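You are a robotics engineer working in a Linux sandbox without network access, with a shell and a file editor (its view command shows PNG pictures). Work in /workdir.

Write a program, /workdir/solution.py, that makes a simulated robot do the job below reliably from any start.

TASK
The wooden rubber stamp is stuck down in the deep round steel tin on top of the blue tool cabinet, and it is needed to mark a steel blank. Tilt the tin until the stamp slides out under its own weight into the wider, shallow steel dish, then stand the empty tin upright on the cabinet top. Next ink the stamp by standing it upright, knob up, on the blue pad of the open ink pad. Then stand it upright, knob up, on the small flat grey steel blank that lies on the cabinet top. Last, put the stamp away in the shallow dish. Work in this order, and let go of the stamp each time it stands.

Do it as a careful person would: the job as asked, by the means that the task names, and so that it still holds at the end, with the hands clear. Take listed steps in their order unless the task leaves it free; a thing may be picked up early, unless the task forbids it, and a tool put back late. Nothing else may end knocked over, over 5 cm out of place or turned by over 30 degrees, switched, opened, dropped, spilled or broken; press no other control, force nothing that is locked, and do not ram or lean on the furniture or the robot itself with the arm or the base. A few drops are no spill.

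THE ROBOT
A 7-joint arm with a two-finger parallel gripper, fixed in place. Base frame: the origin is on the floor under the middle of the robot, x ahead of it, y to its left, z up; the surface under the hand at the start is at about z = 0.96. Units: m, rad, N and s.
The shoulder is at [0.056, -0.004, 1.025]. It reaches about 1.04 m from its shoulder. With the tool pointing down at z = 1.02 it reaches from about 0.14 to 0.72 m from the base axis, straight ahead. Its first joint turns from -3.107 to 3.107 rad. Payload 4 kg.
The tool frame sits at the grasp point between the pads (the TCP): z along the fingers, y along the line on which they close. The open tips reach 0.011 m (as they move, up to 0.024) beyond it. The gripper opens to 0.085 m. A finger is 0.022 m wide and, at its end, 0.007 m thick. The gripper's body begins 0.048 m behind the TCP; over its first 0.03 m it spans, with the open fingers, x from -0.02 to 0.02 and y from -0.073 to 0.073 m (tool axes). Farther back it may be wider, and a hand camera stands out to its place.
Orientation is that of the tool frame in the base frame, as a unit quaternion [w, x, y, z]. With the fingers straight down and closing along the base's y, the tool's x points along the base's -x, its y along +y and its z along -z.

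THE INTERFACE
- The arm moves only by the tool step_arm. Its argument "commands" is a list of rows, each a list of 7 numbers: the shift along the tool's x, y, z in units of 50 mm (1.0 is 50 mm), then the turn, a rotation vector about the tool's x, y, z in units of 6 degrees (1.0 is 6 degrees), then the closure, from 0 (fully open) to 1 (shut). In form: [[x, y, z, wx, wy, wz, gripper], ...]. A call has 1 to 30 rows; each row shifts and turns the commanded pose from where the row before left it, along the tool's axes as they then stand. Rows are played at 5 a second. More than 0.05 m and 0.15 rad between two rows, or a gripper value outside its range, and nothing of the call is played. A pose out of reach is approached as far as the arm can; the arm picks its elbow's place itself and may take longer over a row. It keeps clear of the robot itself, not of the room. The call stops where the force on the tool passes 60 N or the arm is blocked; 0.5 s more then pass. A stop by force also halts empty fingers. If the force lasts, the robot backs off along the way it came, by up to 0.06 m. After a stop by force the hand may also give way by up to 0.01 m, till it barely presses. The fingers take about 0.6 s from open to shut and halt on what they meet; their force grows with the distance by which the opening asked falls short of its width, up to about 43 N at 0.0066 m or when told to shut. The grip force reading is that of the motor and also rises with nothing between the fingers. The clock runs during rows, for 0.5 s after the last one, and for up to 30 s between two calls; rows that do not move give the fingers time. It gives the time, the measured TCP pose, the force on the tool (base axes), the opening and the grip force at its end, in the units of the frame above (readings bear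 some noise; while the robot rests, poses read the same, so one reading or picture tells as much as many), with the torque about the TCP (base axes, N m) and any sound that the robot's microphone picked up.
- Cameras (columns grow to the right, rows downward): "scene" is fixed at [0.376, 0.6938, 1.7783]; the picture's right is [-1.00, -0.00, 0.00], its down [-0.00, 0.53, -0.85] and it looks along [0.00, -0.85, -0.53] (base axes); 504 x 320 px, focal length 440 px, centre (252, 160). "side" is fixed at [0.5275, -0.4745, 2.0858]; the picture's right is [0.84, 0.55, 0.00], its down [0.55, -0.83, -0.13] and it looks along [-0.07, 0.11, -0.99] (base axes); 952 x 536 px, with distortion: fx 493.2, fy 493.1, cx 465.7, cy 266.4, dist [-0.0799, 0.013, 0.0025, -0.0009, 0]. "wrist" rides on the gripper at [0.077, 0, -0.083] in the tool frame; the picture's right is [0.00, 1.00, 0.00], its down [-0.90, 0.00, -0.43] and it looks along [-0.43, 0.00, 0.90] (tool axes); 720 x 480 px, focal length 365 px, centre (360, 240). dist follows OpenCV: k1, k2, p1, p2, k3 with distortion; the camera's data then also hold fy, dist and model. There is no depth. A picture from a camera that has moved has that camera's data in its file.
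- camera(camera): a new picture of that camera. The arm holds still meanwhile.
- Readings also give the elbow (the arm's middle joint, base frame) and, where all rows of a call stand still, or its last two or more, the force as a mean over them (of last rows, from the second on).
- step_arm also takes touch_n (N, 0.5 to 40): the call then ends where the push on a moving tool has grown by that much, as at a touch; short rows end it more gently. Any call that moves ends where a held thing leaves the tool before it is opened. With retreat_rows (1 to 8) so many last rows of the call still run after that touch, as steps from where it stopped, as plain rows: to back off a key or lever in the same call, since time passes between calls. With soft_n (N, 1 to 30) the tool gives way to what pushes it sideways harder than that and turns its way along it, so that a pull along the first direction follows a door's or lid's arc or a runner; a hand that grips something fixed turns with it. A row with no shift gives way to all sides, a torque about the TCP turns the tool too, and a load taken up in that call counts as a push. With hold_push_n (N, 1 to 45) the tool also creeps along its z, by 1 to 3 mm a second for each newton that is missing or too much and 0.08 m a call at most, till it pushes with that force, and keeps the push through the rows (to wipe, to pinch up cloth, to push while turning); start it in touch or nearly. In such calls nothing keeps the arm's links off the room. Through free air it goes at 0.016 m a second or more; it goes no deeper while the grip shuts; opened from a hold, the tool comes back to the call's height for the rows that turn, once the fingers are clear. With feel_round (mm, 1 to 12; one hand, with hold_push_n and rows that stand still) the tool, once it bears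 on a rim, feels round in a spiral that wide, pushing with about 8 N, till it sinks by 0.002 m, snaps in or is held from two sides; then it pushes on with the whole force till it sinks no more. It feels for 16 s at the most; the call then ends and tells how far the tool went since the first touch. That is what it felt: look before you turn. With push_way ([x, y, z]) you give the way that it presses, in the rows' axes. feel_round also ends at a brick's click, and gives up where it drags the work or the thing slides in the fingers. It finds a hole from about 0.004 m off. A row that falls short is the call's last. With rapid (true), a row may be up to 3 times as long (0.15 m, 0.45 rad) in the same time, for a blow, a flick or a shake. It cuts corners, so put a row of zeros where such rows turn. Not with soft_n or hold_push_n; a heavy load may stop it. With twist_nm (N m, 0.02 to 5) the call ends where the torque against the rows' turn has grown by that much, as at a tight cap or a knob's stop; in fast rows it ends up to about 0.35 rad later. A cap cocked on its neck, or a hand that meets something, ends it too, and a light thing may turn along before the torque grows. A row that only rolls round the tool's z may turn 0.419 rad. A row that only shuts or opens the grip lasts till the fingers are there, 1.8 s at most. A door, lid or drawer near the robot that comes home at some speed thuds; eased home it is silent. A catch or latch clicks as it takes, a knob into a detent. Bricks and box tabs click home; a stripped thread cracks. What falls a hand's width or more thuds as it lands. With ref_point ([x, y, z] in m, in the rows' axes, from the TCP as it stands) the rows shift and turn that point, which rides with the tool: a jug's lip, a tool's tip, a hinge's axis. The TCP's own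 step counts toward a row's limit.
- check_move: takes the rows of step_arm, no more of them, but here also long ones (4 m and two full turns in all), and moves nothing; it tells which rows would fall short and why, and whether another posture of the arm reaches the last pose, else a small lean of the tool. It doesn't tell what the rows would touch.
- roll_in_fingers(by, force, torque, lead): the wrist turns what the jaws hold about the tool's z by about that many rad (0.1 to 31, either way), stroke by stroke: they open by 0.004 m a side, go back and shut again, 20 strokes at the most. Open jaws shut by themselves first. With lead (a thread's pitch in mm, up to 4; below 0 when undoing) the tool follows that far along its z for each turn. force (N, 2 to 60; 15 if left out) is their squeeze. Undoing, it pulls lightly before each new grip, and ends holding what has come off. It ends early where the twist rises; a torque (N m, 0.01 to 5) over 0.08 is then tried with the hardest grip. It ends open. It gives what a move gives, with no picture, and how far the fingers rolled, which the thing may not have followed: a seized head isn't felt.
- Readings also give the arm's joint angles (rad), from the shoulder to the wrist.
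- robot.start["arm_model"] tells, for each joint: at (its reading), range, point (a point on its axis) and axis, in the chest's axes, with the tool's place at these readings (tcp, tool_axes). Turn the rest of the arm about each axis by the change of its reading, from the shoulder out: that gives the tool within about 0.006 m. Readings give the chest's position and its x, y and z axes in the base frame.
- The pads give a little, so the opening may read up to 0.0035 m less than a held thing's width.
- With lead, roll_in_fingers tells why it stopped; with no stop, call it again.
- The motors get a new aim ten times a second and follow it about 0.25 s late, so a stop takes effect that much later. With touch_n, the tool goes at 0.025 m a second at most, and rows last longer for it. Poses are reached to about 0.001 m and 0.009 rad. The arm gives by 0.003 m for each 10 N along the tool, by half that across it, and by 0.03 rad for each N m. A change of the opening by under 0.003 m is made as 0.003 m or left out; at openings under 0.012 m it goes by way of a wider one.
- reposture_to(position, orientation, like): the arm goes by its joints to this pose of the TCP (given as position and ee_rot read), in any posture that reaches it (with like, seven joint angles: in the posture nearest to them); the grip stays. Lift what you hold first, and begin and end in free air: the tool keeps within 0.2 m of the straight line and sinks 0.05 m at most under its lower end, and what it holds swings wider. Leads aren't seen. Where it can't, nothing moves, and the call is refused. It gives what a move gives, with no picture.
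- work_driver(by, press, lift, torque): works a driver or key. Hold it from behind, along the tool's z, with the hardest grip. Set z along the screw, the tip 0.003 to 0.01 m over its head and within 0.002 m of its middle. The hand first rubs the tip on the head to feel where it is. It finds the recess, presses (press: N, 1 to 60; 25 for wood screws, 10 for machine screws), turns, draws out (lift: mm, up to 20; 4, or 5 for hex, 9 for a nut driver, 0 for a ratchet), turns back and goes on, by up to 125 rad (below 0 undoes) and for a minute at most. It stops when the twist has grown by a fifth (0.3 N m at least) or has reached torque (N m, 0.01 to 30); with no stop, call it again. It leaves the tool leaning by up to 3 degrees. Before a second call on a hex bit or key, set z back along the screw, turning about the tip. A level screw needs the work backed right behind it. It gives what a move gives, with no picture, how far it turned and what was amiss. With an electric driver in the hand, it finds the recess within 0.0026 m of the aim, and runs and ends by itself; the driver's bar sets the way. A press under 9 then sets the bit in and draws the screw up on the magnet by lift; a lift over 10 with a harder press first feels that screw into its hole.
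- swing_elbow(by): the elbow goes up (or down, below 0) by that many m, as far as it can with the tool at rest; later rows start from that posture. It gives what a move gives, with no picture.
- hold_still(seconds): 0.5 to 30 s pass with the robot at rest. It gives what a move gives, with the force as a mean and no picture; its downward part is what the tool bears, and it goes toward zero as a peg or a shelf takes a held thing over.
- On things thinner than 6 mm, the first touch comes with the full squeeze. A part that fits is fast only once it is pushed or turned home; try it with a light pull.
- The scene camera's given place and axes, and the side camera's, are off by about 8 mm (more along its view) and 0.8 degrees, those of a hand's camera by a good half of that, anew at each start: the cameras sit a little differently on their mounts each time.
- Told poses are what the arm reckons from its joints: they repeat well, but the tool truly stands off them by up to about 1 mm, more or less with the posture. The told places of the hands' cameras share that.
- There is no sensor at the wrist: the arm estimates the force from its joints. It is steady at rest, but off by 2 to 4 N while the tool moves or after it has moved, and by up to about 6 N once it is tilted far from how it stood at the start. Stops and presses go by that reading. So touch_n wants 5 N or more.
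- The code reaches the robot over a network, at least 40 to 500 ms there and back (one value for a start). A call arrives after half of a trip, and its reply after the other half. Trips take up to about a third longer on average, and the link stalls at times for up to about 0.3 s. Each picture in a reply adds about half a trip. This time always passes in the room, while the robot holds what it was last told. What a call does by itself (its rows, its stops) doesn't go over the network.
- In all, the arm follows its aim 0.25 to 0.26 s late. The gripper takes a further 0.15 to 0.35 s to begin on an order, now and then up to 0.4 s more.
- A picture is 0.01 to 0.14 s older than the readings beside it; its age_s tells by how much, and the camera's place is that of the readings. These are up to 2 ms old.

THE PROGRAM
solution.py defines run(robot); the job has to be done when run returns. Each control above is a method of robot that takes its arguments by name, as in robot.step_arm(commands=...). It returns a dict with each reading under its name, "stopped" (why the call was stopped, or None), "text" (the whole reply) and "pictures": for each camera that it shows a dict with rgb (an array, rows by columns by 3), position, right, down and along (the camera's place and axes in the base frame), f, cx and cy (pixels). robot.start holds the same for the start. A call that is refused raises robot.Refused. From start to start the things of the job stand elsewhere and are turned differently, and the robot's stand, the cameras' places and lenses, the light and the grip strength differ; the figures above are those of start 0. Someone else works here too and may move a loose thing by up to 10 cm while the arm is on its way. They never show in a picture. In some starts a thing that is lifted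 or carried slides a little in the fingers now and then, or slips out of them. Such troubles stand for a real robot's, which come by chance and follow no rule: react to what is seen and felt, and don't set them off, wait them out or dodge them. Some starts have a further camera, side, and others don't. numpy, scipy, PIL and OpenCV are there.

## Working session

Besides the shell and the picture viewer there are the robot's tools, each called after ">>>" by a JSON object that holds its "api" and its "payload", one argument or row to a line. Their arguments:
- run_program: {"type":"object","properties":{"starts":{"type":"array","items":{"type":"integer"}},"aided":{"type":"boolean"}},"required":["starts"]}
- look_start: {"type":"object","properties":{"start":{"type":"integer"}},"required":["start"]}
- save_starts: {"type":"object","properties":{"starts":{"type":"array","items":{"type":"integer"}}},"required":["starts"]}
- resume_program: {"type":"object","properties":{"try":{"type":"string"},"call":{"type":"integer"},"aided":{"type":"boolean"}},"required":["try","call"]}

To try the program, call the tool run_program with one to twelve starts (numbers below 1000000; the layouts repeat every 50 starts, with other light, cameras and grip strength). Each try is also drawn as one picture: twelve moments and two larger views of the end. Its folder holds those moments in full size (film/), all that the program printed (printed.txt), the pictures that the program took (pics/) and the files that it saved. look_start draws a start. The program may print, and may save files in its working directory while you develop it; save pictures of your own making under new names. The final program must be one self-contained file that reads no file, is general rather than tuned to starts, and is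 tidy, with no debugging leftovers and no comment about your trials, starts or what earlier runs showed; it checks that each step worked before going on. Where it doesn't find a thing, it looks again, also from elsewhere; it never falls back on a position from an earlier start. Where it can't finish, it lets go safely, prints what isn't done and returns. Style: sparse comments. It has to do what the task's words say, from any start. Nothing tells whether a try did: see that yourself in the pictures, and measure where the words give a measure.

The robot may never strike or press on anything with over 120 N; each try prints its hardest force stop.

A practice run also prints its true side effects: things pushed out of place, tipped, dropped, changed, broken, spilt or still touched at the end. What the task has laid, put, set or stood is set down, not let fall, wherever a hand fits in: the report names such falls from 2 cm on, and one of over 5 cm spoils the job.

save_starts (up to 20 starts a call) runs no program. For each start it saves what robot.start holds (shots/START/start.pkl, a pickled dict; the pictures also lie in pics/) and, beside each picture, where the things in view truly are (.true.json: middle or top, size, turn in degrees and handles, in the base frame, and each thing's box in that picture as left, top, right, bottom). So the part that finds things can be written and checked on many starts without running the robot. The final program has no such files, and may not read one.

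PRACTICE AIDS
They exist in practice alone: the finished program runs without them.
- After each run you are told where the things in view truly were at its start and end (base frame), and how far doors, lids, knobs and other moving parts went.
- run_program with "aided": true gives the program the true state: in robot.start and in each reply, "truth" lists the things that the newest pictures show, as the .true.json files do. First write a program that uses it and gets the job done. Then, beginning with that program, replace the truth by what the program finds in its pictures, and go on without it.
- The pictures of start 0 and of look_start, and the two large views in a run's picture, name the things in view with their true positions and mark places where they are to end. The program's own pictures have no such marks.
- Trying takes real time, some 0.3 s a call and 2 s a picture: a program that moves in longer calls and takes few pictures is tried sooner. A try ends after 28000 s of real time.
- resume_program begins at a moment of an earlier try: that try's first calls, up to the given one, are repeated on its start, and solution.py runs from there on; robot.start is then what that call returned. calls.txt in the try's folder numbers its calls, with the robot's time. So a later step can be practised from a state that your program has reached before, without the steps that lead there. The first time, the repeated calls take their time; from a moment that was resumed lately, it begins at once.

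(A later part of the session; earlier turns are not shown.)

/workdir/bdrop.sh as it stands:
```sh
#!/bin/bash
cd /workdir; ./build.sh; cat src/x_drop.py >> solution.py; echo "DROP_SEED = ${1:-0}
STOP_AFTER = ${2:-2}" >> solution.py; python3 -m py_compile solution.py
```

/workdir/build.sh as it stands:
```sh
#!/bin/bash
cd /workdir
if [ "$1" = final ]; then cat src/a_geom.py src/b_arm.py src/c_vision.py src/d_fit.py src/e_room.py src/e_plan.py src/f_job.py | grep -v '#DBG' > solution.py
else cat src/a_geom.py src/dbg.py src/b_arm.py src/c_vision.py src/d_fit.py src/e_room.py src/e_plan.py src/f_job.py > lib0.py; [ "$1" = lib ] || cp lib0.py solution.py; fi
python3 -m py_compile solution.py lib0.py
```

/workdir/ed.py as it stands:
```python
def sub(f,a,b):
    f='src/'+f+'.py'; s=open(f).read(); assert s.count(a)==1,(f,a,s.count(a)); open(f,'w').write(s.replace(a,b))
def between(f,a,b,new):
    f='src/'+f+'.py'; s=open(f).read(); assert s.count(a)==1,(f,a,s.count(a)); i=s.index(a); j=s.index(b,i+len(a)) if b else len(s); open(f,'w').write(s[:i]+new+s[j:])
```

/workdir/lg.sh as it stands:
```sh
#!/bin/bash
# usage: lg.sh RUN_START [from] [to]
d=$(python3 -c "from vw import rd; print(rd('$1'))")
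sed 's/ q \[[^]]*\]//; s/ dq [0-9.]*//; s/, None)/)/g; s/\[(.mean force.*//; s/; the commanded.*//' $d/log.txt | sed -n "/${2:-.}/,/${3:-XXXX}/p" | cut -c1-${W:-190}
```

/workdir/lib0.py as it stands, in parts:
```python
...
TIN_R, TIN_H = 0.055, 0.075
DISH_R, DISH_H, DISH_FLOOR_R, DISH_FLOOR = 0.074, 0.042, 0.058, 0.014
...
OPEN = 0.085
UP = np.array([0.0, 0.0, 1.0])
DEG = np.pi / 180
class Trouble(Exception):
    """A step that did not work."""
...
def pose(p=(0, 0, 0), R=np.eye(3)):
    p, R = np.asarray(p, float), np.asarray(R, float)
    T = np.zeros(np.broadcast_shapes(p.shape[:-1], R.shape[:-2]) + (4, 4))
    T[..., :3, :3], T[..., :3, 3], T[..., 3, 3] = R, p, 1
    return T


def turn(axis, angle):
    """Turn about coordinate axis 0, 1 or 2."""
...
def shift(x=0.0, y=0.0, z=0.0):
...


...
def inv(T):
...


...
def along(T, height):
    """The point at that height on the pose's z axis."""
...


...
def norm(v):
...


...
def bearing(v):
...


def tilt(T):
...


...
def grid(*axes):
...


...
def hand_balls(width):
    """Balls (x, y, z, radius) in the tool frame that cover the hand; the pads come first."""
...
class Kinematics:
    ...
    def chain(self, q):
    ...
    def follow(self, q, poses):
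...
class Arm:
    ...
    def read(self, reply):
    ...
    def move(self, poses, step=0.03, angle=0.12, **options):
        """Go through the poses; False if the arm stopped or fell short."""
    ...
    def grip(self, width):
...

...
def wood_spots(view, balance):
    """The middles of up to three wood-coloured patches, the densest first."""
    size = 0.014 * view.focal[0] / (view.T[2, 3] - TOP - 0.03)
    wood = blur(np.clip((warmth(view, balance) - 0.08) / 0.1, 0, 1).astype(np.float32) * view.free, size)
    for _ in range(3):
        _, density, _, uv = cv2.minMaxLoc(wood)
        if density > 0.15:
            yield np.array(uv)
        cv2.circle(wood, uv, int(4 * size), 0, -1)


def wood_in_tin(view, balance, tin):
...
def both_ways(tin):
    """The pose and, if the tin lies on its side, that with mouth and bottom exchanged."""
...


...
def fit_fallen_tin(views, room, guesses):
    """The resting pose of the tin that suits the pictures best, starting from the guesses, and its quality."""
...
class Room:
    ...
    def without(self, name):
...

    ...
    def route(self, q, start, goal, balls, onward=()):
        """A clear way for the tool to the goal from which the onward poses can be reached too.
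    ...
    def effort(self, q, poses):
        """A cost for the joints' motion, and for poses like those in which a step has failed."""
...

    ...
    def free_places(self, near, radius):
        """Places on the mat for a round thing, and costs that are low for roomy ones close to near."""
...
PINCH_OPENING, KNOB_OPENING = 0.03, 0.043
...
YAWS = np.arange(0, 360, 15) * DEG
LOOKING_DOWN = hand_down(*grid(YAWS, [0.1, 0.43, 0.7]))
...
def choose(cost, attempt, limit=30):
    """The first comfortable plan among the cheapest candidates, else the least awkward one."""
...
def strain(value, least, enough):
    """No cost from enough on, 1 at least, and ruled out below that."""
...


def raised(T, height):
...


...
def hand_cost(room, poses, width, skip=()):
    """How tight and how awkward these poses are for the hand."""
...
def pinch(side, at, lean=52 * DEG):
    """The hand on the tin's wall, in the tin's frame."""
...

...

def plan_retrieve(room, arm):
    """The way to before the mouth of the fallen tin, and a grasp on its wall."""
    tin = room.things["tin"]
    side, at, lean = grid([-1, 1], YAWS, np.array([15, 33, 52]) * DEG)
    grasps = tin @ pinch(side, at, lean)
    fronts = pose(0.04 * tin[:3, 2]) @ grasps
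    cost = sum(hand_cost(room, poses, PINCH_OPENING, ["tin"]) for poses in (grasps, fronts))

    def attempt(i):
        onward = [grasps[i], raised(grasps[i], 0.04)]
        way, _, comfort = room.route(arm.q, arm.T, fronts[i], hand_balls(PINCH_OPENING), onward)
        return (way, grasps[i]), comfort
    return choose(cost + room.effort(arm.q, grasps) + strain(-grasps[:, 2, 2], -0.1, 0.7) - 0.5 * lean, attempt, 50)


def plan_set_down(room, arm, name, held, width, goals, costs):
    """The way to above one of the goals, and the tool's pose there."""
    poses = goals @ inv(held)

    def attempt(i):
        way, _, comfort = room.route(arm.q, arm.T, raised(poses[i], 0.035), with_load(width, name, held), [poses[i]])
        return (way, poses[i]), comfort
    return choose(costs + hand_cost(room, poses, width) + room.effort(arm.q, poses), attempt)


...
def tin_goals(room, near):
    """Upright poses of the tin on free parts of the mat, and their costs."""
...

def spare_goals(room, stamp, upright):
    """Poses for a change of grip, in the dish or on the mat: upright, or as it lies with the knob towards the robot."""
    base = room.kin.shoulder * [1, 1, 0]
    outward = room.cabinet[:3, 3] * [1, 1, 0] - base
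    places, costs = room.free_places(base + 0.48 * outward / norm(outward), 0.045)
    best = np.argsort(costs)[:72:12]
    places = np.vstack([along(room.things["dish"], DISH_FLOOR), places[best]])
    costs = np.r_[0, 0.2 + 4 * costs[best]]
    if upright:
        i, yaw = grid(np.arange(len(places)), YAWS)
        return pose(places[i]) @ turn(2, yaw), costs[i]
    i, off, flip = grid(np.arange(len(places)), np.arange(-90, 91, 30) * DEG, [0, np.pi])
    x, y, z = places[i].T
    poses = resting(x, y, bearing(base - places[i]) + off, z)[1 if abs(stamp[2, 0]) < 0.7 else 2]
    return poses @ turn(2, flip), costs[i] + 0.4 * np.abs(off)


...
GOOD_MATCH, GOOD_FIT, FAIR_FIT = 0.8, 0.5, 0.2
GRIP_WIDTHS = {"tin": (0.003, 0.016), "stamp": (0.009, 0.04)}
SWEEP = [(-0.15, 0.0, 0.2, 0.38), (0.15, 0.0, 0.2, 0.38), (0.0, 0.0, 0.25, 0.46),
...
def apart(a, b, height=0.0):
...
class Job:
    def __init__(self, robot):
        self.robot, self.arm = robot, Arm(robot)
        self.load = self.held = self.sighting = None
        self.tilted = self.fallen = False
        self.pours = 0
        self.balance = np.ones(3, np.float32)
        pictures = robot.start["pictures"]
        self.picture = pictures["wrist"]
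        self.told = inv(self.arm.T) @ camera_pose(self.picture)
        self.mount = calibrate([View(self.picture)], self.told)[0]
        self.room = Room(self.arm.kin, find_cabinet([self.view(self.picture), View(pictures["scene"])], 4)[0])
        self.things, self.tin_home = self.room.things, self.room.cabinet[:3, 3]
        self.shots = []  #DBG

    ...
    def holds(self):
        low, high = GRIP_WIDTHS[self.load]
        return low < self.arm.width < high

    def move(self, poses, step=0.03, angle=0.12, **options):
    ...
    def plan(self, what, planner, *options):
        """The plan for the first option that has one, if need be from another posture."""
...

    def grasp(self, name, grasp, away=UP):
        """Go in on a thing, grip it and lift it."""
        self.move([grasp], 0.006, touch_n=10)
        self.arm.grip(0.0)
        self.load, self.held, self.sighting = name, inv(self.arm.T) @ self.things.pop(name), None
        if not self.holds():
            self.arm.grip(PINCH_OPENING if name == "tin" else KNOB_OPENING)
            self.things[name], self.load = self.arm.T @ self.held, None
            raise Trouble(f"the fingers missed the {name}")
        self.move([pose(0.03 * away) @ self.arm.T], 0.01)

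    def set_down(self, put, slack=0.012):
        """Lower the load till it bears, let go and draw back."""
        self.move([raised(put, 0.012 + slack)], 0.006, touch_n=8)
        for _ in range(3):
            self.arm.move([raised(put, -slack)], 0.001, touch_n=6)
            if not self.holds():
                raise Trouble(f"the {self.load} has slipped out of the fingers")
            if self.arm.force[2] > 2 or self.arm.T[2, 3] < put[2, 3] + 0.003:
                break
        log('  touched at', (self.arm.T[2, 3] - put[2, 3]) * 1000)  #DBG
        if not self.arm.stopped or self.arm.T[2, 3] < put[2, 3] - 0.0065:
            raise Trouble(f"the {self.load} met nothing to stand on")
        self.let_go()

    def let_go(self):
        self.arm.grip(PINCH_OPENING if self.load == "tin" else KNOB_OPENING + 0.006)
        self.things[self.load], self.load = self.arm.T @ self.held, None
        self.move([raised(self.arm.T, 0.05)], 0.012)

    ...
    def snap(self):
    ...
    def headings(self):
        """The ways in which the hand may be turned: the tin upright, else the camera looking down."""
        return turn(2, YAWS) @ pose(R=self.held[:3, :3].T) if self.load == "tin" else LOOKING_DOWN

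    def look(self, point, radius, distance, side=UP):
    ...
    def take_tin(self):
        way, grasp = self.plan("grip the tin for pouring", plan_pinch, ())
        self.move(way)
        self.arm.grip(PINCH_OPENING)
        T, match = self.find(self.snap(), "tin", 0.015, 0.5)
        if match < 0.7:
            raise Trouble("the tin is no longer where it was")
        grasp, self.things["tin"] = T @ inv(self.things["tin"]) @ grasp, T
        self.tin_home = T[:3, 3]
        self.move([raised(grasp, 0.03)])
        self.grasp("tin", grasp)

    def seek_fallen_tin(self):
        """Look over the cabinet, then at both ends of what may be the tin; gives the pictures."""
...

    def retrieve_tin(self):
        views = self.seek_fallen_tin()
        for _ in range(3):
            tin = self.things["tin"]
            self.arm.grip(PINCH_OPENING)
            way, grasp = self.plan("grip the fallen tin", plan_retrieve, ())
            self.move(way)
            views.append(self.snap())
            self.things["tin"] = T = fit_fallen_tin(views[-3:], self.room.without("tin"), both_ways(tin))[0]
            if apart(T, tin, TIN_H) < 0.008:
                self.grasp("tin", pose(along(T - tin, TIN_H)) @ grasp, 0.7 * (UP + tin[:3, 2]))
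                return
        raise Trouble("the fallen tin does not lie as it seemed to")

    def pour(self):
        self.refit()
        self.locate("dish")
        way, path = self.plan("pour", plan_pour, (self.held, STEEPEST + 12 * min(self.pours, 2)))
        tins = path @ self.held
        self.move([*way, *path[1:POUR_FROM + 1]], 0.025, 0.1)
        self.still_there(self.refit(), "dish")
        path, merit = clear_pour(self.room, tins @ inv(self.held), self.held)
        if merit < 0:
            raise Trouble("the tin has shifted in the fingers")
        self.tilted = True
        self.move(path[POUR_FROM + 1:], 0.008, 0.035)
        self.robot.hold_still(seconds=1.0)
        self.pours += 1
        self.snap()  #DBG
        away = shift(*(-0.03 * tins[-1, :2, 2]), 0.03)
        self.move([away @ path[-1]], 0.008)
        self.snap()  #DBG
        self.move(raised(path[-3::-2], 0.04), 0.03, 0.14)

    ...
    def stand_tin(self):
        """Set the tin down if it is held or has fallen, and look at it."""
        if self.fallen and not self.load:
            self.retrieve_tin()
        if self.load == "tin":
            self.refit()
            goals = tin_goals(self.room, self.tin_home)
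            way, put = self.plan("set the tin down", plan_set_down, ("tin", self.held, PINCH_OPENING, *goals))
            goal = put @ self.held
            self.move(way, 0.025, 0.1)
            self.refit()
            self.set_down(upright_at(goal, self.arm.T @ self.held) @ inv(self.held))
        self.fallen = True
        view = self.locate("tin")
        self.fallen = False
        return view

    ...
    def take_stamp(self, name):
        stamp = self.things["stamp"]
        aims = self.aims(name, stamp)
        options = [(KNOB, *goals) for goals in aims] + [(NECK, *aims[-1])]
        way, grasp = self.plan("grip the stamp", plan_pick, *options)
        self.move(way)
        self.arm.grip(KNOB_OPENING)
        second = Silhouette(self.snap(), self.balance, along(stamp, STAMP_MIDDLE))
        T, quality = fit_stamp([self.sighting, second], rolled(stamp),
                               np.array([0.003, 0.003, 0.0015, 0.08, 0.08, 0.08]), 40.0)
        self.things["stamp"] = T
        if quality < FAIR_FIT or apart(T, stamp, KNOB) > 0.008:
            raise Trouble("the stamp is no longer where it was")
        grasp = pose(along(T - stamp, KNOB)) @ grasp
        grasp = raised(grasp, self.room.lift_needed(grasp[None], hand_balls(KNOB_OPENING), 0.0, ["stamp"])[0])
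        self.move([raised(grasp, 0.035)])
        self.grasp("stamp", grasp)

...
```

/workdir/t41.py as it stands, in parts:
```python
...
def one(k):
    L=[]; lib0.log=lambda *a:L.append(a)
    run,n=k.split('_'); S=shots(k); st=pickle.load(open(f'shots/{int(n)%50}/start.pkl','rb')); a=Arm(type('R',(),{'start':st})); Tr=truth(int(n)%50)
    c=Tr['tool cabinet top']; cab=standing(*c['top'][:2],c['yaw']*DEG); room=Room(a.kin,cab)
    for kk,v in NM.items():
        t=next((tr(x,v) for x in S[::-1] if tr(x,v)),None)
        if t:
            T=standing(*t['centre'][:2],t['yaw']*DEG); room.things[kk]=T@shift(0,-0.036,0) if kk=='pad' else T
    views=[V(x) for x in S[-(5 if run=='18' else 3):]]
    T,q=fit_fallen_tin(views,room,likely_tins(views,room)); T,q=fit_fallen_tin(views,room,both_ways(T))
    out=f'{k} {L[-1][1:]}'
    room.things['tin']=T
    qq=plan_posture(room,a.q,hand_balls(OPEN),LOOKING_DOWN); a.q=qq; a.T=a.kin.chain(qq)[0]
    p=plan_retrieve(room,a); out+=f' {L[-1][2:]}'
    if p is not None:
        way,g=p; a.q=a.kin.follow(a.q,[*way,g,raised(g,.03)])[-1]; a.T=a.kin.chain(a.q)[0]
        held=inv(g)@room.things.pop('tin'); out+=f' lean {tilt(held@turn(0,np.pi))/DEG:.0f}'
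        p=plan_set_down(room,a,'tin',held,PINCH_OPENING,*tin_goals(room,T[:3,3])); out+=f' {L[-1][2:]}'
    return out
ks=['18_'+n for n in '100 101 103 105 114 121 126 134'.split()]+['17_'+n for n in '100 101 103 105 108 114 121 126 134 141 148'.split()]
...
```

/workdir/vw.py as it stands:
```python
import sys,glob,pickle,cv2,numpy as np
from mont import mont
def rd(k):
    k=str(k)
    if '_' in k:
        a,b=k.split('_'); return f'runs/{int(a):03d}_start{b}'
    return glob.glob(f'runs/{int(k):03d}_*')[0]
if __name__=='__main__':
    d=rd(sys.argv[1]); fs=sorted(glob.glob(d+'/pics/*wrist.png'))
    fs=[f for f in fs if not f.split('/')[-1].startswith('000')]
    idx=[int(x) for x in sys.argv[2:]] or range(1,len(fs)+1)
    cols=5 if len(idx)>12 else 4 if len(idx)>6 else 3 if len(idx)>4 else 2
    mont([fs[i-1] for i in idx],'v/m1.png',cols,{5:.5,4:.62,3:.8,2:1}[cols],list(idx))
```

```bash
cd /workdir; export OMP_NUM_THREADS=1 OPENBLAS_NUM_THREADS=1; cat > e1.py <<'E'
from ed import *
between('e_plan','def plan_retrieve(','def plan_set_down(','''def plan_retrieve(room, arm, opening):
    """The way to the fallen tin, and a grasp on its wall or, with the hand wide open, from its bottom to its rim."""
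    tin = room.things["tin"]
    side, at, lean = grid([-1, 1], YAWS, np.array([0] if opening == OPEN else [15, 33, 52]) * DEG)
    if opening == OPEN:
        grasps = tin @ turn(2, at) @ shift(TIN_R - 0.012, 0, TIN_H / 2) @ turn(1, -np.pi / 2) @ turn(2, side * np.pi / 2)
        fronts = grasps @ shift(0, 0, -0.045)
    else:
        grasps = tin @ pinch(side, at, lean)
        fronts = pose(0.04 * tin[:3, 2]) @ grasps
    cost = sum(hand_cost(room, poses, opening, ["tin"]) for poses in (grasps, fronts))

    def attempt(i):
        way, _, comfort = room.route(arm.q, arm.T, fronts[i], hand_balls(opening), [grasps[i], raised(grasps[i], 0.04)])
        return (way, grasps[i], opening), comfort
    return choose(cost + room.effort(arm.q, grasps) + strain(-grasps[:, 2, 2], -0.1, 0.7) - 0.5 * lean, attempt, 50)


''')
sub('e_plan','''def spare_goals(room, stamp, upright):
    """Poses for a change of grip, in the dish or on the mat: upright, or as it lies with the knob towards the robot."""
    base = room.kin.shoulder * [1, 1, 0]
    outward = room.cabinet[:3, 3] * [1, 1, 0] - base
    places, costs = room.free_places(base + 0.48 * outward / norm(outward), 0.045)
    best = np.argsort(costs)[:72:12]
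    places = np.vstack([along(room.things["dish"], DISH_FLOOR), places[best]])
    costs = np.r_[0, 0.2 + 4 * costs[best]]
''','''def handy_places(room, radius):
    """A few free places on the mat within easy reach, and their costs."""
    outward = (room.cabinet[:3, 3] - room.kin.shoulder)[:2]
    places, costs = room.free_places(room.kin.shoulder[:2] + 0.48 * outward / norm(outward), radius)
    best = np.argsort(costs)[:72:12]
    return places[best], 4 * costs[best]


def lying_goals(room):
    """Poses of the tin on its side, with its mouth towards the robot, and their costs."""
    places, costs = handy_places(room, 0.06)
    i, off, roll = grid(np.arange(len(places)), np.arange(-60, 61, 30) * DEG, YAWS)
    middles = pose(places[i] + TIN_R * UP) @ turn(2, bearing(room.kin.shoulder - places[i]) + off)
    return middles @ turn(1, np.pi / 2) @ turn(2, roll) @ shift(0, 0, -TIN_H / 2), costs[i] + 0.4 * np.abs(off)


def spare_goals(room, stamp, upright):
    """Poses for a change of grip, in the dish or on the mat: upright, or as it lies with the knob towards the robot."""
    places, costs = handy_places(room, 0.045)
    places, costs = np.vstack([along(room.things["dish"], DISH_FLOOR), places]), np.r_[0, 0.2 + costs]
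''')
sub('e_plan','bearing(base - places[i]) + off','bearing(room.kin.shoulder - places[i]) + off')
sub('f_job','GRIP_WIDTHS = {"tin": (0.003, 0.016), "stamp": (0.009, 0.04)}','GRIP_WIDTHS = {PINCH_OPENING: (0.003, 0.016), KNOB_OPENING: (0.009, 0.04), OPEN: (0.066, 0.081)}')
sub('f_job','self.load = self.held = self.sighting = None','self.load = self.held = self.opening = self.sighting = None')
sub('f_job','GRIP_WIDTHS[self.load]','GRIP_WIDTHS[self.opening]')
between('f_job','    def grasp(self, name, grasp, away=UP):','    def set_down(','''    def grasp(self, name, grasp, opening, away=UP):
        """Go in on a thing, grip it and lift it."""
        self.move([grasp], 0.006, touch_n=10)
        self.arm.grip(0.0)
        self.opening, self.sighting = opening, None
        if not self.holds():
            self.arm.grip(opening)
            raise Trouble(f"the fingers missed the {name}")
        self.load, self.held = name, inv(self.arm.T) @ self.things.pop(name)
        self.move([pose(0.03 * away) @ self.arm.T], 0.01)

''')
sub('f_job','self.arm.grip(PINCH_OPENING if self.load == "tin" else KNOB_OPENING + 0.006)','self.arm.grip(self.opening + 0.006 * (self.load == "stamp"))')
sub('f_job','''        return turn(2, YAWS) @ pose(R=self.held[:3, :3].T) if self.load == "tin" else LOOKING_DOWN
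''','''        if self.load and self.opening == PINCH_OPENING:
            return turn(2, YAWS) @ pose(R=self.held[:3, :3].T)
        return LOOKING_DOWN
''')
sub('f_job','"""The ways in which the hand may be turned: the tin upright, else the camera looking down."""','"""The ways in which the hand may be turned: a pinched tin upright, else the camera looking down."""')
sub('f_job','self.grasp("tin", grasp)','self.grasp("tin", grasp, PINCH_OPENING)')
sub('f_job','self.grasp("stamp", grasp)','self.grasp("stamp", grasp, KNOB_OPENING)')
between('f_job','    def retrieve_tin(self):','    def pour(self):','''    def retrieve_tin(self):
        views = self.seek_fallen_tin()
        for _ in range(3):
            tin = self.things["tin"]
            way, grasp, opening = self.plan("grip the fallen tin", plan_retrieve, (PINCH_OPENING,), (OPEN,))
            self.arm.grip(opening)
            self.move(way)
            views.append(self.snap())
            self.things["tin"] = T = fit_fallen_tin(views[-3:], self.room.without("tin"), both_ways(tin))[0]
            if apart(T, tin, TIN_H) < 0.008:
                self.grasp("tin", pose(along(T - tin, TIN_H)) @ grasp, opening, 0.7 * (UP + tin[:3, 2]))
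                return
        raise Trouble("the fallen tin does not lie as it seemed to")

    def lay_tin(self):
        """Lay the tin, held by its ends, where its wall can be pinched."""
        way, put = self.plan("lay the tin down", plan_set_down, ("tin", self.held, OPEN, *lying_goals(self.room)))
        self.move(way, 0.025, 0.1)
        self.set_down(put)

''')
sub('f_job','''        if self.fallen and not self.load:
            self.retrieve_tin()
        if self.load == "tin":
''','''        for _ in range(3):
            if self.fallen and not self.load:
                self.retrieve_tin()
            if self.load and self.opening == OPEN:
                self.lay_tin()
        if self.load:
''')
sub('f_job','''            self.arm.grip(KNOB_OPENING)
            self.load = None
''','''            self.arm.grip(self.opening)
            self.load = None
''')
s=open('t41.py').read()
a=s.index("    p=plan_retrieve"); b=s.index("    return out")
s=s[:a]+'''    for rnd in range(2):
        for op in (PINCH_OPENING,OPEN):
            p=plan_retrieve(room,a,op); out+=f' | {op} n{L[-1][2]} c{L[-1][6]:.2f}'
            if p is not None: break
        if p is None: break
        way,g,op=p; a.q=a.kin.follow(a.q,[*way,g,raised(g,.03)])[-1]; a.T=a.kin.chain(a.q)[0]
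        held=inv(g)@room.things.pop('tin'); out+=f' hand {tilt(g@turn(0,np.pi))/DEG:.0f}'
        p=plan_set_down(room,a,'tin',held,op,*(lying_goals(room) if op==OPEN else tin_goals(room,T[:3,3]))); out+=f' set n{L[-1][2]} c{L[-1][6]:.2f}'
        if op!=OPEN or p is None: break
        room.things['tin']=p[1]@held; a.q=qq; a.T=a.kin.chain(qq)[0]
'''+s[b:]
s=s.replace("out=f'{k} {L[-1][1:]}'","out=f'{k} {L[-1][1]}'").replace("ks=[","ks=['18_114','17_103','17_141','17_148','19_141','17_105']\nks0=[").replace("(5 if run=='18' else 3)","(3 if run=='17' else 6)")
open('t41.py','w').write(s)
E
python3 e1.py; ./build.sh lib; python3 t41.py | cut -c1-230
```

```text
18_114 (0.79, [0.646, -0.572, 1.023], 47, -55) | 0.03 n0 c0.00 | 0.085 n9 c0.50 hand 47 set n199 c0.30 | 0.03 n18 c0.27 hand 40 set n306 c0.40
17_103 (0.61, [0.681, -0.416, 1.022], 50, -27) | 0.03 n0 c0.00 | 0.085 n12 c0.51 hand 41 set n220 c0.29 | 0.03 n17 c0.18 hand 56 set n366 c0.36
17_141 (0.63, [0.7, 0.137, 1.016], 89, -28) | 0.03 n0 c0.00 | 0.085 n7 c0.21 hand 60 set n151 c0.37 | 0.03 n33 c0.21 hand 38 set n374 c0.47
17_148 (0.62, [0.501, -0.572, 1.016], 89, -48) | 0.03 n0 c0.00 | 0.085 n0 c0.00
19_141 (0.74, [0.569, -0.106, 1.015], 91, -21) | 0.03 n0 c0.00 | 0.085 n6 c0.21 hand 15 set n151 c0.31 | 0.03 n22 c0.21 hand 47 set n372 c0.29
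17_105 (0.61, [0.409, -0.52, 1.019], 90, -148) | 0.03 n20 c0.47 hand 40 set n261 c0.49
```

```bash
cd /workdir; export OMP_NUM_THREADS=1 OPENBLAS_NUM_THREADS=1; cat > e1.py <<'E'
from ed import *
sub('f_job','''                self.lay_tin()
        if self.load:
''','''                self.lay_tin()
        if self.load == "tin":
''')
sub('f_job','''                self.grasp("tin", pose(along(T - tin, TIN_H)) @ grasp, opening, 0.7 * (UP + tin[:3, 2]))
''','''                back = (way[-1] - grasp)[:3, 3]
                self.grasp("tin", pose(along(T - tin, TIN_H)) @ grasp, opening, 0.7 * (UP + back / norm(back)))
''')
E
python3 e1.py; ./bdrop.sh 0 2
```

```text
(no output)
```

>>> {"api": "run_program", "payload": {
  "starts": [114,141,148,110,153,157,159,162],
  "aided": true
}}

```text
start 114: the program ran to its end; ended at 375 s after 96 calls; force stops 0; side effects: none; picture: runs/020_start114/film.png
truly, at the start (base frame, m): scrap tin middle [0.578, -0.31, 0.997], turned -90.0 degrees; steel parts dish middle [0.58, -0.49, 0.981], turned -67.0 degrees; tool cabinet top top [0.476, -0.42, 0.96], turned -90.0 degrees; rubber stamp middle [0.578, -0.31, 1.003], turned -90.0 degrees; ink pad middle [0.372, -0.445, 0.968], turned -15.0 degrees; short steel blank middle [0.32, -0.185, 0.964], turned -70.0 degrees
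truly, at the end (base frame, m): scrap tin middle [0.638, -0.571, 1.034], turned -8.0 degrees; steel parts dish middle [0.58, -0.49, 0.981], turned -67.0 degrees; tool cabinet top top [0.476, -0.42, 0.96], turned -90.0 degrees; rubber stamp middle [0.589, -0.464, 0.99], turned -21.0 degrees; ink pad middle [0.372, -0.445, 0.968], turned -15.0 degrees; short steel blank middle [0.32, -0.185, 0.964], turned -70.0 degrees; top tool cabinet drawer middle [0.377, -0.42, 0.872], slid to 0.0 (shut 0.0, open 0.375); masking tape middle [0.638, -0.661, 0.972], turned -90.0 degrees; second tool cabinet drawer middle [0.377, -0.42, 0.779], slid to 0.0 (shut 0.0, open 0.375)
truly, parts that move: top tool cabinet drawer slides from 0 (shut) to 375 (open) mm: 0 at the start, 0 to 0 on the way, 0 at the end; second tool cabinet drawer slides from 0 (shut) to 375 (open) mm: 0 at the start, 0 to 0 on the way, 0 at the end
the tin has slipped out of the fingers
there is no way to grip the fallen tin
there is no way to grip the fallen tin
there is no way to grip the fallen tin
there is no way to grip the fallen tin
there is no way to grip the fallen tin
there is no way to grip the fallen tin
Not done: pour the stamp into the dish; stand the tin on the cabinet; ink the stamp; stand the stamp on the blank; put the stamp in the dish

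start 141: the program ran to its end; ended at 294 s after 89 calls; force stops 0; side effects: none; picture: runs/020_start141/film.png
truly, at the start (base frame, m): scrap tin middle [0.6, 0.228, 0.997], turned -90.0 degrees; steel parts dish middle [0.477, 0.065, 0.981], turned 1.0 degrees; tool cabinet top top [0.526, 0.08, 0.96], turned -90.0 degrees; rubber stamp middle [0.6, 0.228, 1.003], turned -90.0 degrees; ink pad middle [0.47, -0.145, 0.968], turned -131.0 degrees; short steel blank middle [0.356, 0.197, 0.964], turned -176.0 degrees; top tool cabinet drawer middle [0.427, 0.08, 0.872], slid to 0.0 (shut 0.0, open 0.375)
truly, at the end (base frame, m): scrap tin middle [0.599, 0.232, 0.997], turned 137.0 degrees; steel parts dish middle [0.477, 0.065, 0.981], turned 1.0 degrees; tool cabinet top top [0.526, 0.08, 0.96], turned -90.0 degrees; rubber stamp middle [0.471, 0.073, 0.99], turned 15.0 degrees; ink pad middle [0.468, -0.148, 0.968], turned -132.0 degrees; short steel blank middle [0.356, 0.197, 0.964], turned -176.0 degrees; top tool cabinet drawer middle [0.427, 0.08, 0.872], slid to 0.0 (shut 0.0, open 0.375); masking tape middle [0.66, -0.122, 0.972], turned -90.0 degrees
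truly, parts that move: top tool cabinet drawer slides from 0 (shut) to 375 (open) mm: 0 at the start, 0 to 0 on the way, 0 at the end
the tin has slipped out of the fingers
Done.

start 148: the program ran to its end; ended at 205 s after 65 calls; force stops 0; side effects: none; picture: runs/020_start148/film.png
truly, at the start (base frame, m): scrap tin middle [0.463, -0.457, 0.997], turned -135.0 degrees; steel parts dish middle [0.299, -0.504, 0.981], turned 133.0 degrees; tool cabinet top top [0.216, -0.598, 0.96], turned -135.0 degrees; rubber stamp middle [0.463, -0.457, 1.003], turned -135.0 degrees; ink pad middle [0.129, -0.586, 0.968], turned 76.0 degrees; short steel blank middle [0.33, -0.283, 0.964], turned -41.0 degrees; top tool cabinet drawer middle [0.147, -0.528, 0.872], slid to 0.0 (shut 0.0, open 0.375)
truly, at the end (base frame, m): scrap tin middle [0.47, -0.519, 0.997], turned 39.0 degrees; steel parts dish middle [0.299, -0.504, 0.981], turned 133.0 degrees; tool cabinet top top [0.216, -0.598, 0.96], turned -135.0 degrees; rubber stamp middle [0.317, -0.516, 0.99], turned -141.0 degrees; ink pad middle [0.129, -0.586, 0.968], turned 76.0 degrees; short steel blank middle [0.33, -0.283, 0.964], turned -41.0 degrees; masking tape middle [0.258, -0.747, 0.972], turned -135.0 degrees; top tool cabinet drawer middle [0.147, -0.528, 0.872], slid to 0.0 (shut 0.0, open 0.375)
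truly, parts that move: top tool cabinet drawer slides from 0 (shut) to 375 (open) mm: 0 at the start, 0 to 0 on the way, 0 at the end; second tool cabinet drawer slides from 0 (shut) to 375 (open) mm: 0 at the start, 0 to 0 on the way, 0 at the end; third tool cabinet drawer slides from 0 (shut) to 375 (open) mm: 0 at the start, 0 to 0 on the way, 0 at the end
the tin has slipped out of the fingers
Done.

start 110: the program ran to its end; ended at 106 s after 44 calls; force stops 0; side effects: none; picture: runs/020_start110/film.png
truly, at the start (base frame, m): scrap tin middle [0.55, -0.153, 0.997], turned -90.0 degrees; steel parts dish middle [0.589, -0.339, 0.981], turned -111.0 degrees; tool cabinet top top [0.476, -0.42, 0.96], turned -90.0 degrees; rubber stamp middle [0.55, -0.153, 1.003], turned -90.0 degrees; ink pad middle [0.331, -0.431, 0.968], turned -2.0 degrees; short steel blank middle [0.309, -0.278, 0.964], turned -45.0 degrees
truly, at the end (base frame, m): scrap tin middle [0.534, -0.182, 0.997], turned -56.0 degrees; steel parts dish middle [0.589, -0.339, 0.981], turned -111.0 degrees; tool cabinet top top [0.476, -0.42, 0.96], turned -90.0 degrees; rubber stamp middle [0.601, -0.33, 0.99], turned -67.0 degrees; ink pad middle [0.331, -0.431, 0.968], turned -2.0 degrees; short steel blank middle [0.309, -0.278, 0.964], turned -45.0 degrees; masking tape middle [0.61, -0.503, 0.972], turned -90.0 degrees; top tool cabinet drawer middle [0.377, -0.42, 0.872], slid to 0.0 (shut 0.0, open 0.375)
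truly, parts that move: top tool cabinet drawer slides from 0 (shut) to 375 (open) mm: 0 at the start, 0 to 0 on the way, 0 at the end; second tool cabinet drawer slides from 0 (shut) to 375 (open) mm: 0 at the start, 0 to 0 on the way, 0 at the end; third tool cabinet drawer slides from 0 (shut) to 375 (open) mm: 0 at the start, 0 to 0 on the way, 0 at the end
Done.

start 153: the program ran to its end; ended at 102 s after 45 calls; force stops 0; side effects: none; picture: runs/020_start153/film.png
truly, at the start (base frame, m): scrap tin middle [0.6, -0.215, 0.997], turned -90.0 degrees; steel parts dish middle [0.59, -0.365, 0.981], turned -90.0 degrees; tool cabinet top top [0.526, -0.37, 0.96], turned -90.0 degrees; rubber stamp middle [0.6, -0.215, 1.003], turned -90.0 degrees; ink pad middle [0.497, -0.572, 0.968], turned 139.0 degrees; short steel blank middle [0.36, -0.131, 0.964], turned -28.0 degrees
truly, at the end (base frame, m): scrap tin middle [0.599, -0.154, 0.997], turned -52.0 degrees; steel parts dish middle [0.59, -0.365, 0.981], turned -90.0 degrees; tool cabinet top top [0.526, -0.37, 0.96], turned -90.0 degrees; rubber stamp middle [0.583, -0.376, 0.996], turned 150.0 degrees; ink pad middle [0.497, -0.572, 0.968], turned 139.0 degrees; short steel blank middle [0.36, -0.131, 0.964], turned -28.0 degrees; top tool cabinet drawer middle [0.427, -0.37, 0.872], slid to 0.0 (shut 0.0, open 0.375); masking tape middle [0.66, -0.565, 0.972], turned -90.0 degrees
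truly, parts that move: top tool cabinet drawer slides from 0 (shut) to 375 (open) mm: 0 at the start, 0 to 0 on the way, 0 at the end; second tool cabinet drawer slides from 0 (shut) to 375 (open) mm: 0 at the start, 0 to 0 on the way, 0 at the end; third tool cabinet drawer slides from 0 (shut) to 375 (open) mm: 0 at the start, 0 to 0 on the way, 0 at the end
Done.

start 157: the program ran to its end; ended at 219 s after 68 calls; force stops 0; side effects: none; picture: runs/020_start157/film.png
truly, at the start (base frame, m): scrap tin middle [0.55, -0.157, 0.997], turned -90.0 degrees; steel parts dish middle [0.508, -0.317, 0.981], turned -17.0 degrees; tool cabinet top top [0.476, -0.42, 0.96], turned -90.0 degrees; rubber stamp middle [0.55, -0.157, 1.003], turned -90.0 degrees; ink pad middle [0.417, -0.56, 0.968], turned -148.0 degrees; short steel blank middle [0.352, -0.33, 0.964], turned -76.0 degrees
truly, at the end (base frame, m): scrap tin middle [0.563, -0.179, 0.997], turned -33.0 degrees; steel parts dish middle [0.508, -0.317, 0.981], turned -17.0 degrees; tool cabinet top top [0.476, -0.42, 0.96], turned -90.0 degrees; rubber stamp middle [0.528, -0.326, 0.99], turned -117.0 degrees; ink pad middle [0.417, -0.561, 0.968], turned -148.0 degrees; short steel blank middle [0.352, -0.33, 0.964], turned -76.0 degrees; masking tape middle [0.61, -0.507, 0.972], turned -90.0 degrees; top tool cabinet drawer middle [0.377, -0.42, 0.872], slid to 0.0 (shut 0.0, open 0.375)
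truly, parts that move: top tool cabinet drawer slides from 0 (shut) to 375 (open) mm: 0 at the start, 0 to 0 on the way, 0 at the end; second tool cabinet drawer slides from 0 (shut) to 375 (open) mm: 0 at the start, 0 to 0 on the way, 0 at the end; third tool cabinet drawer slides from 0 (shut) to 375 (open) mm: 0 at the start, 0 to 0 on the way, 0 at the end; fourth tool cabinet drawer slides from 0 (shut) to 375 (open) mm: 0 at the start, 0 to 0 on the way, 0 at the end
the tin has slipped out of the fingers
Done.

start 159: the program ran to its end; ended at 209 s after 84 calls; force stops 0; side effects: none; picture: runs/020_start159/film.png
truly, at the start (base frame, m): scrap tin middle [0.6, -0.215, 0.997], turned -90.0 degrees; steel parts dish middle [0.529, -0.39, 0.981], turned 177.0 degrees; tool cabinet top top [0.526, -0.37, 0.96], turned -90.0 degrees; rubber stamp middle [0.6, -0.215, 1.003], turned -90.0 degrees; ink pad middle [0.397, -0.583, 0.968], turned 122.0 degrees; short steel blank middle [0.386, -0.294, 0.964], turned 53.0 degrees
truly, at the end (base frame, m): scrap tin middle [0.605, -0.193, 0.997], turned -159.0 degrees; steel parts dish middle [0.529, -0.39, 0.981], turned 177.0 degrees; tool cabinet top top [0.526, -0.37, 0.96], turned -90.0 degrees; rubber stamp middle [0.526, -0.416, 0.99], turned -140.0 degrees; ink pad middle [0.397, -0.583, 0.968], turned 122.0 degrees; short steel blank middle [0.386, -0.294, 0.964], turned 53.0 degrees; top tool cabinet drawer middle [0.427, -0.37, 0.872], slid to 0.0 (shut 0.0, open 0.375); masking tape middle [0.66, -0.565, 0.972], turned -90.0 degrees; second tool cabinet drawer middle [0.427, -0.37, 0.779], slid to 0.0 (shut 0.0, open 0.375)
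truly, parts that move: top tool cabinet drawer slides from 0 (shut) to 375 (open) mm: 0 at the start, 0 to 0 on the way, 0 at the end; second tool cabinet drawer slides from 0 (shut) to 375 (open) mm: 0 at the start, 0 to 0 on the way, 0 at the end; third tool cabinet drawer slides from 0 (shut) to 375 (open) mm: 0 at the start, 0 to 0 on the way, 0 at the end
the tin has slipped out of the fingers
Done.

start 162: the program ran to its end; ended at 276 s after 89 calls; force stops 0; side effects: none; picture: runs/020_start162/film.png
truly, at the start (base frame, m): scrap tin middle [0.55, -0.198, 0.997], turned -90.0 degrees; steel parts dish middle [0.58, -0.354, 0.981], turned -90.0 degrees; tool cabinet top top [0.476, -0.42, 0.96], turned -90.0 degrees; rubber stamp middle [0.55, -0.198, 1.003], turned -90.0 degrees; ink pad middle [0.433, -0.594, 0.968], turned 63.0 degrees; short steel blank middle [0.427, -0.307, 0.964], turned 47.0 degrees
truly, at the end (base frame, m): scrap tin middle [0.546, -0.18, 0.997], turned -145.0 degrees; steel parts dish middle [0.58, -0.354, 0.981], turned -90.0 degrees; tool cabinet top top [0.476, -0.42, 0.96], turned -90.0 degrees; rubber stamp middle [0.57, -0.379, 0.99], turned 113.0 degrees; ink pad middle [0.433, -0.594, 0.968], turned 63.0 degrees; short steel blank middle [0.427, -0.307, 0.964], turned 47.0 degrees; top tool cabinet drawer middle [0.377, -0.42, 0.872], slid to 0.0 (shut 0.0, open 0.375); masking tape middle [0.61, -0.553, 0.972], turned -90.0 degrees
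truly, parts that move: top tool cabinet drawer slides from 0 (shut) to 375 (open) mm: 0 at the start, 0 to 0 on the way, 0 at the end; second tool cabinet drawer slides from 0 (shut) to 375 (open) mm: 0 at the start, 0 to 0 on the way, 0 at the end; third tool cabinet drawer slides from 0 (shut) to 375 (open) mm: 0 at the start, 0 to 0 on the way, 0 at the end
the tin has slipped out of the fingers
Done.
```

```bash
cd /workdir; for n in 114 141 162; do echo "== $n"; W=210 ./lg.sh 20_$n DROP "there is no way\|STEP stand" | grep "fallen tin (\|plan_retr\|plan_set\|touched\|tin fit\|grip \|!!" | head -24 | sed 's/) (.*) (/) (/'; done; python3 vw.py 20_114 11 12 13 14 15 16
```

```text
== 114
  grip 0.022 0.022 0.0 [1.3, -0.9, 0.6] 
  grip 0.0 0.0 35.6 [1.2, -1.0, 0.6] 
!! the tin has slipped out of the fingers
  grip 0.085 0.085 0.0 [1.3, -1.0, 0.6] 
  fallen tin (0.76, [0.638, -0.57, 1.035], 15, -53) (0.41, [0.382, -0.462, 1.032], 82, -14)
  fallen tin (0.8, [0.638, -0.57, 1.034], 15, -53) (0.41, [0.382, -0.462, 1.032], 82, -14)
  choose plan_retrieve 0 tried 1 comfort 0.0 cost inf
  choose plan_retrieve 0 tried 1 comfort 0.0 cost inf
  choose plan_retrieve 0 tried 1 comfort 0.0 cost inf
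  choose plan_retrieve 0 tried 1 comfort 0.0 cost inf
!! there is no way to grip the fallen tin
== 141
  grip 0.022 0.022 0.1 [0.0, 1.6, -2.4] 
  grip 0.0 0.0 21.6 [0.2, 1.6, -2.4] 
!! the tin has slipped out of the fingers
  grip 0.085 0.085 0.1 [0.0, 1.7, -2.3] 
  fallen tin (0.75, [0.586, -0.04, 1.015], 91, 147) (0.75, [0.585, -0.04, 1.015], 89, -33)
  fallen tin (0.78, [0.585, -0.04, 1.015], 89, -33) (0.78, [0.586, -0.041, 1.015], 91, 147)
  choose plan_retrieve 0 tried 1 comfort 0.0 cost inf
  choose plan_retrieve 6 tried 1 comfort 0.355 cost 0.192
  grip 0.085 0.085 0.1 [-1.0, 0.8, -2.8] 
  fallen tin (0.71, [0.585, -0.04, 1.015], 89, -33) (0.71, [0.586, -0.041, 1.015], 91, 147)
  grip 0.0 0.076 27.9 [-1.0, 0.1, 0.8] 
  choose plan_set_down 165 tried 1 comfort 0.359 cost 1.033
  touched at 1.644
  grip 0.085 0.085 0.0 [-0.7, -0.4, 0.5] 
  fallen tin (0.77, [0.564, 0.317, 1.016], 89, -158) (0.76, [0.563, 0.317, 1.016], 90, 23)
  fallen tin (0.79, [0.564, 0.317, 1.015], 90, -157) (0.79, [0.563, 0.316, 1.015], 90, 23)
  choose plan_retrieve 37 tried 4 comfort 0.189 cost -0.2
  grip 0.03 0.031 0.0 [-1.1, 0.1, -0.2] 
  fallen tin (0.7, [0.564, 0.316, 1.015], 90, -157) (0.69, [0.563, 0.316, 1.015], 91, 23)
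  grip 0.0 0.007 28.1 [0.9, 0.1, 1.8] 
  tin fit [0.287, 0.846, -1.164] [-0.361, 0.799, 0.703] 0.977 centre [0.542, 0.308, 1.034] 88.605
  choose plan_set_down 351 tried 1 comfort 0.238 cost 0.261
  tin fit [1.014, 0.626, 0.45] [-0.134, -4.103, 1.063] 0.976 centre [0.6, 0.231, 1.033] 4.233
  touched at 2.898
== 162
  grip 0.022 0.022 0.0 [-0.7, -0.4, 0.2] 
  grip 0.0 0.0 17.0 [-0.6, -0.4, 0.2] 
!! the tin has slipped out of the fingers
  grip 0.085 0.085 0.0 [-0.6, -0.5, 0.2] 
  fallen tin (0.7, [0.623, -0.458, 1.02], 39, -68) (0.32, [0.566, -0.342, 1.036], 36, 63)
  fallen tin (0.78, [0.624, -0.457, 1.021], 39, -69) (0.5, [0.438, -0.545, 1.025], 58, -118)
  choose plan_retrieve 0 tried 1 comfort 0.0 cost inf
  choose plan_retrieve 7 tried 1 comfort 0.456 cost 0.22
  grip 0.085 0.085 0.1 [-1.2, -0.5, -0.4] 
  fallen tin (0.68, [0.624, -0.457, 1.021], 38, -69)
  grip 0.0 0.075 20.9 [-1.2, -0.3, 0.0] 
  choose plan_set_down 200 tried 1 comfort 0.443 cost 0.943
  touched at 0.223
  grip 0.085 0.085 0.1 [0.0, 0.2, 0.7] 
  fallen tin (0.69, [0.345, -0.428, 1.014], 92, 124) (0.68, [0.345, -0.427, 1.015], 88, -56)
  fallen tin (0.73, [0.346, -0.427, 1.014], 90, 124) (0.73, [0.346, -0.427, 1.014], 90, 124)
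  choose plan_retrieve 17 tried 1 comfort 0.282 cost -0.088
  grip 0.03 0.03 0.0 [-0.4, 0.6, -0.7] 
  fallen tin (0.7, [0.346, -0.427, 1.013], 89, 123) (0.69, [0.346, -0.426, 1.014], 91, -57)
  grip 0.0 0.007 20.9 [-2.1, -1.0, 2.9] 
  tin fit [-1.385, 0.509, 0.2] [-0.85, 1.19, 0.769] 0.969 centre [0.336, -0.408, 1.031] 87.9
  choose plan_set_down 390 tried 1 comfort 0.34 cost 0.762
  tin fit [-0.67, 0.256, 0.788] [0.194, -1.134, 0.299] 0.98 centre [0.546, -0.18, 1.032] 1.344
  touched at -1.383
```

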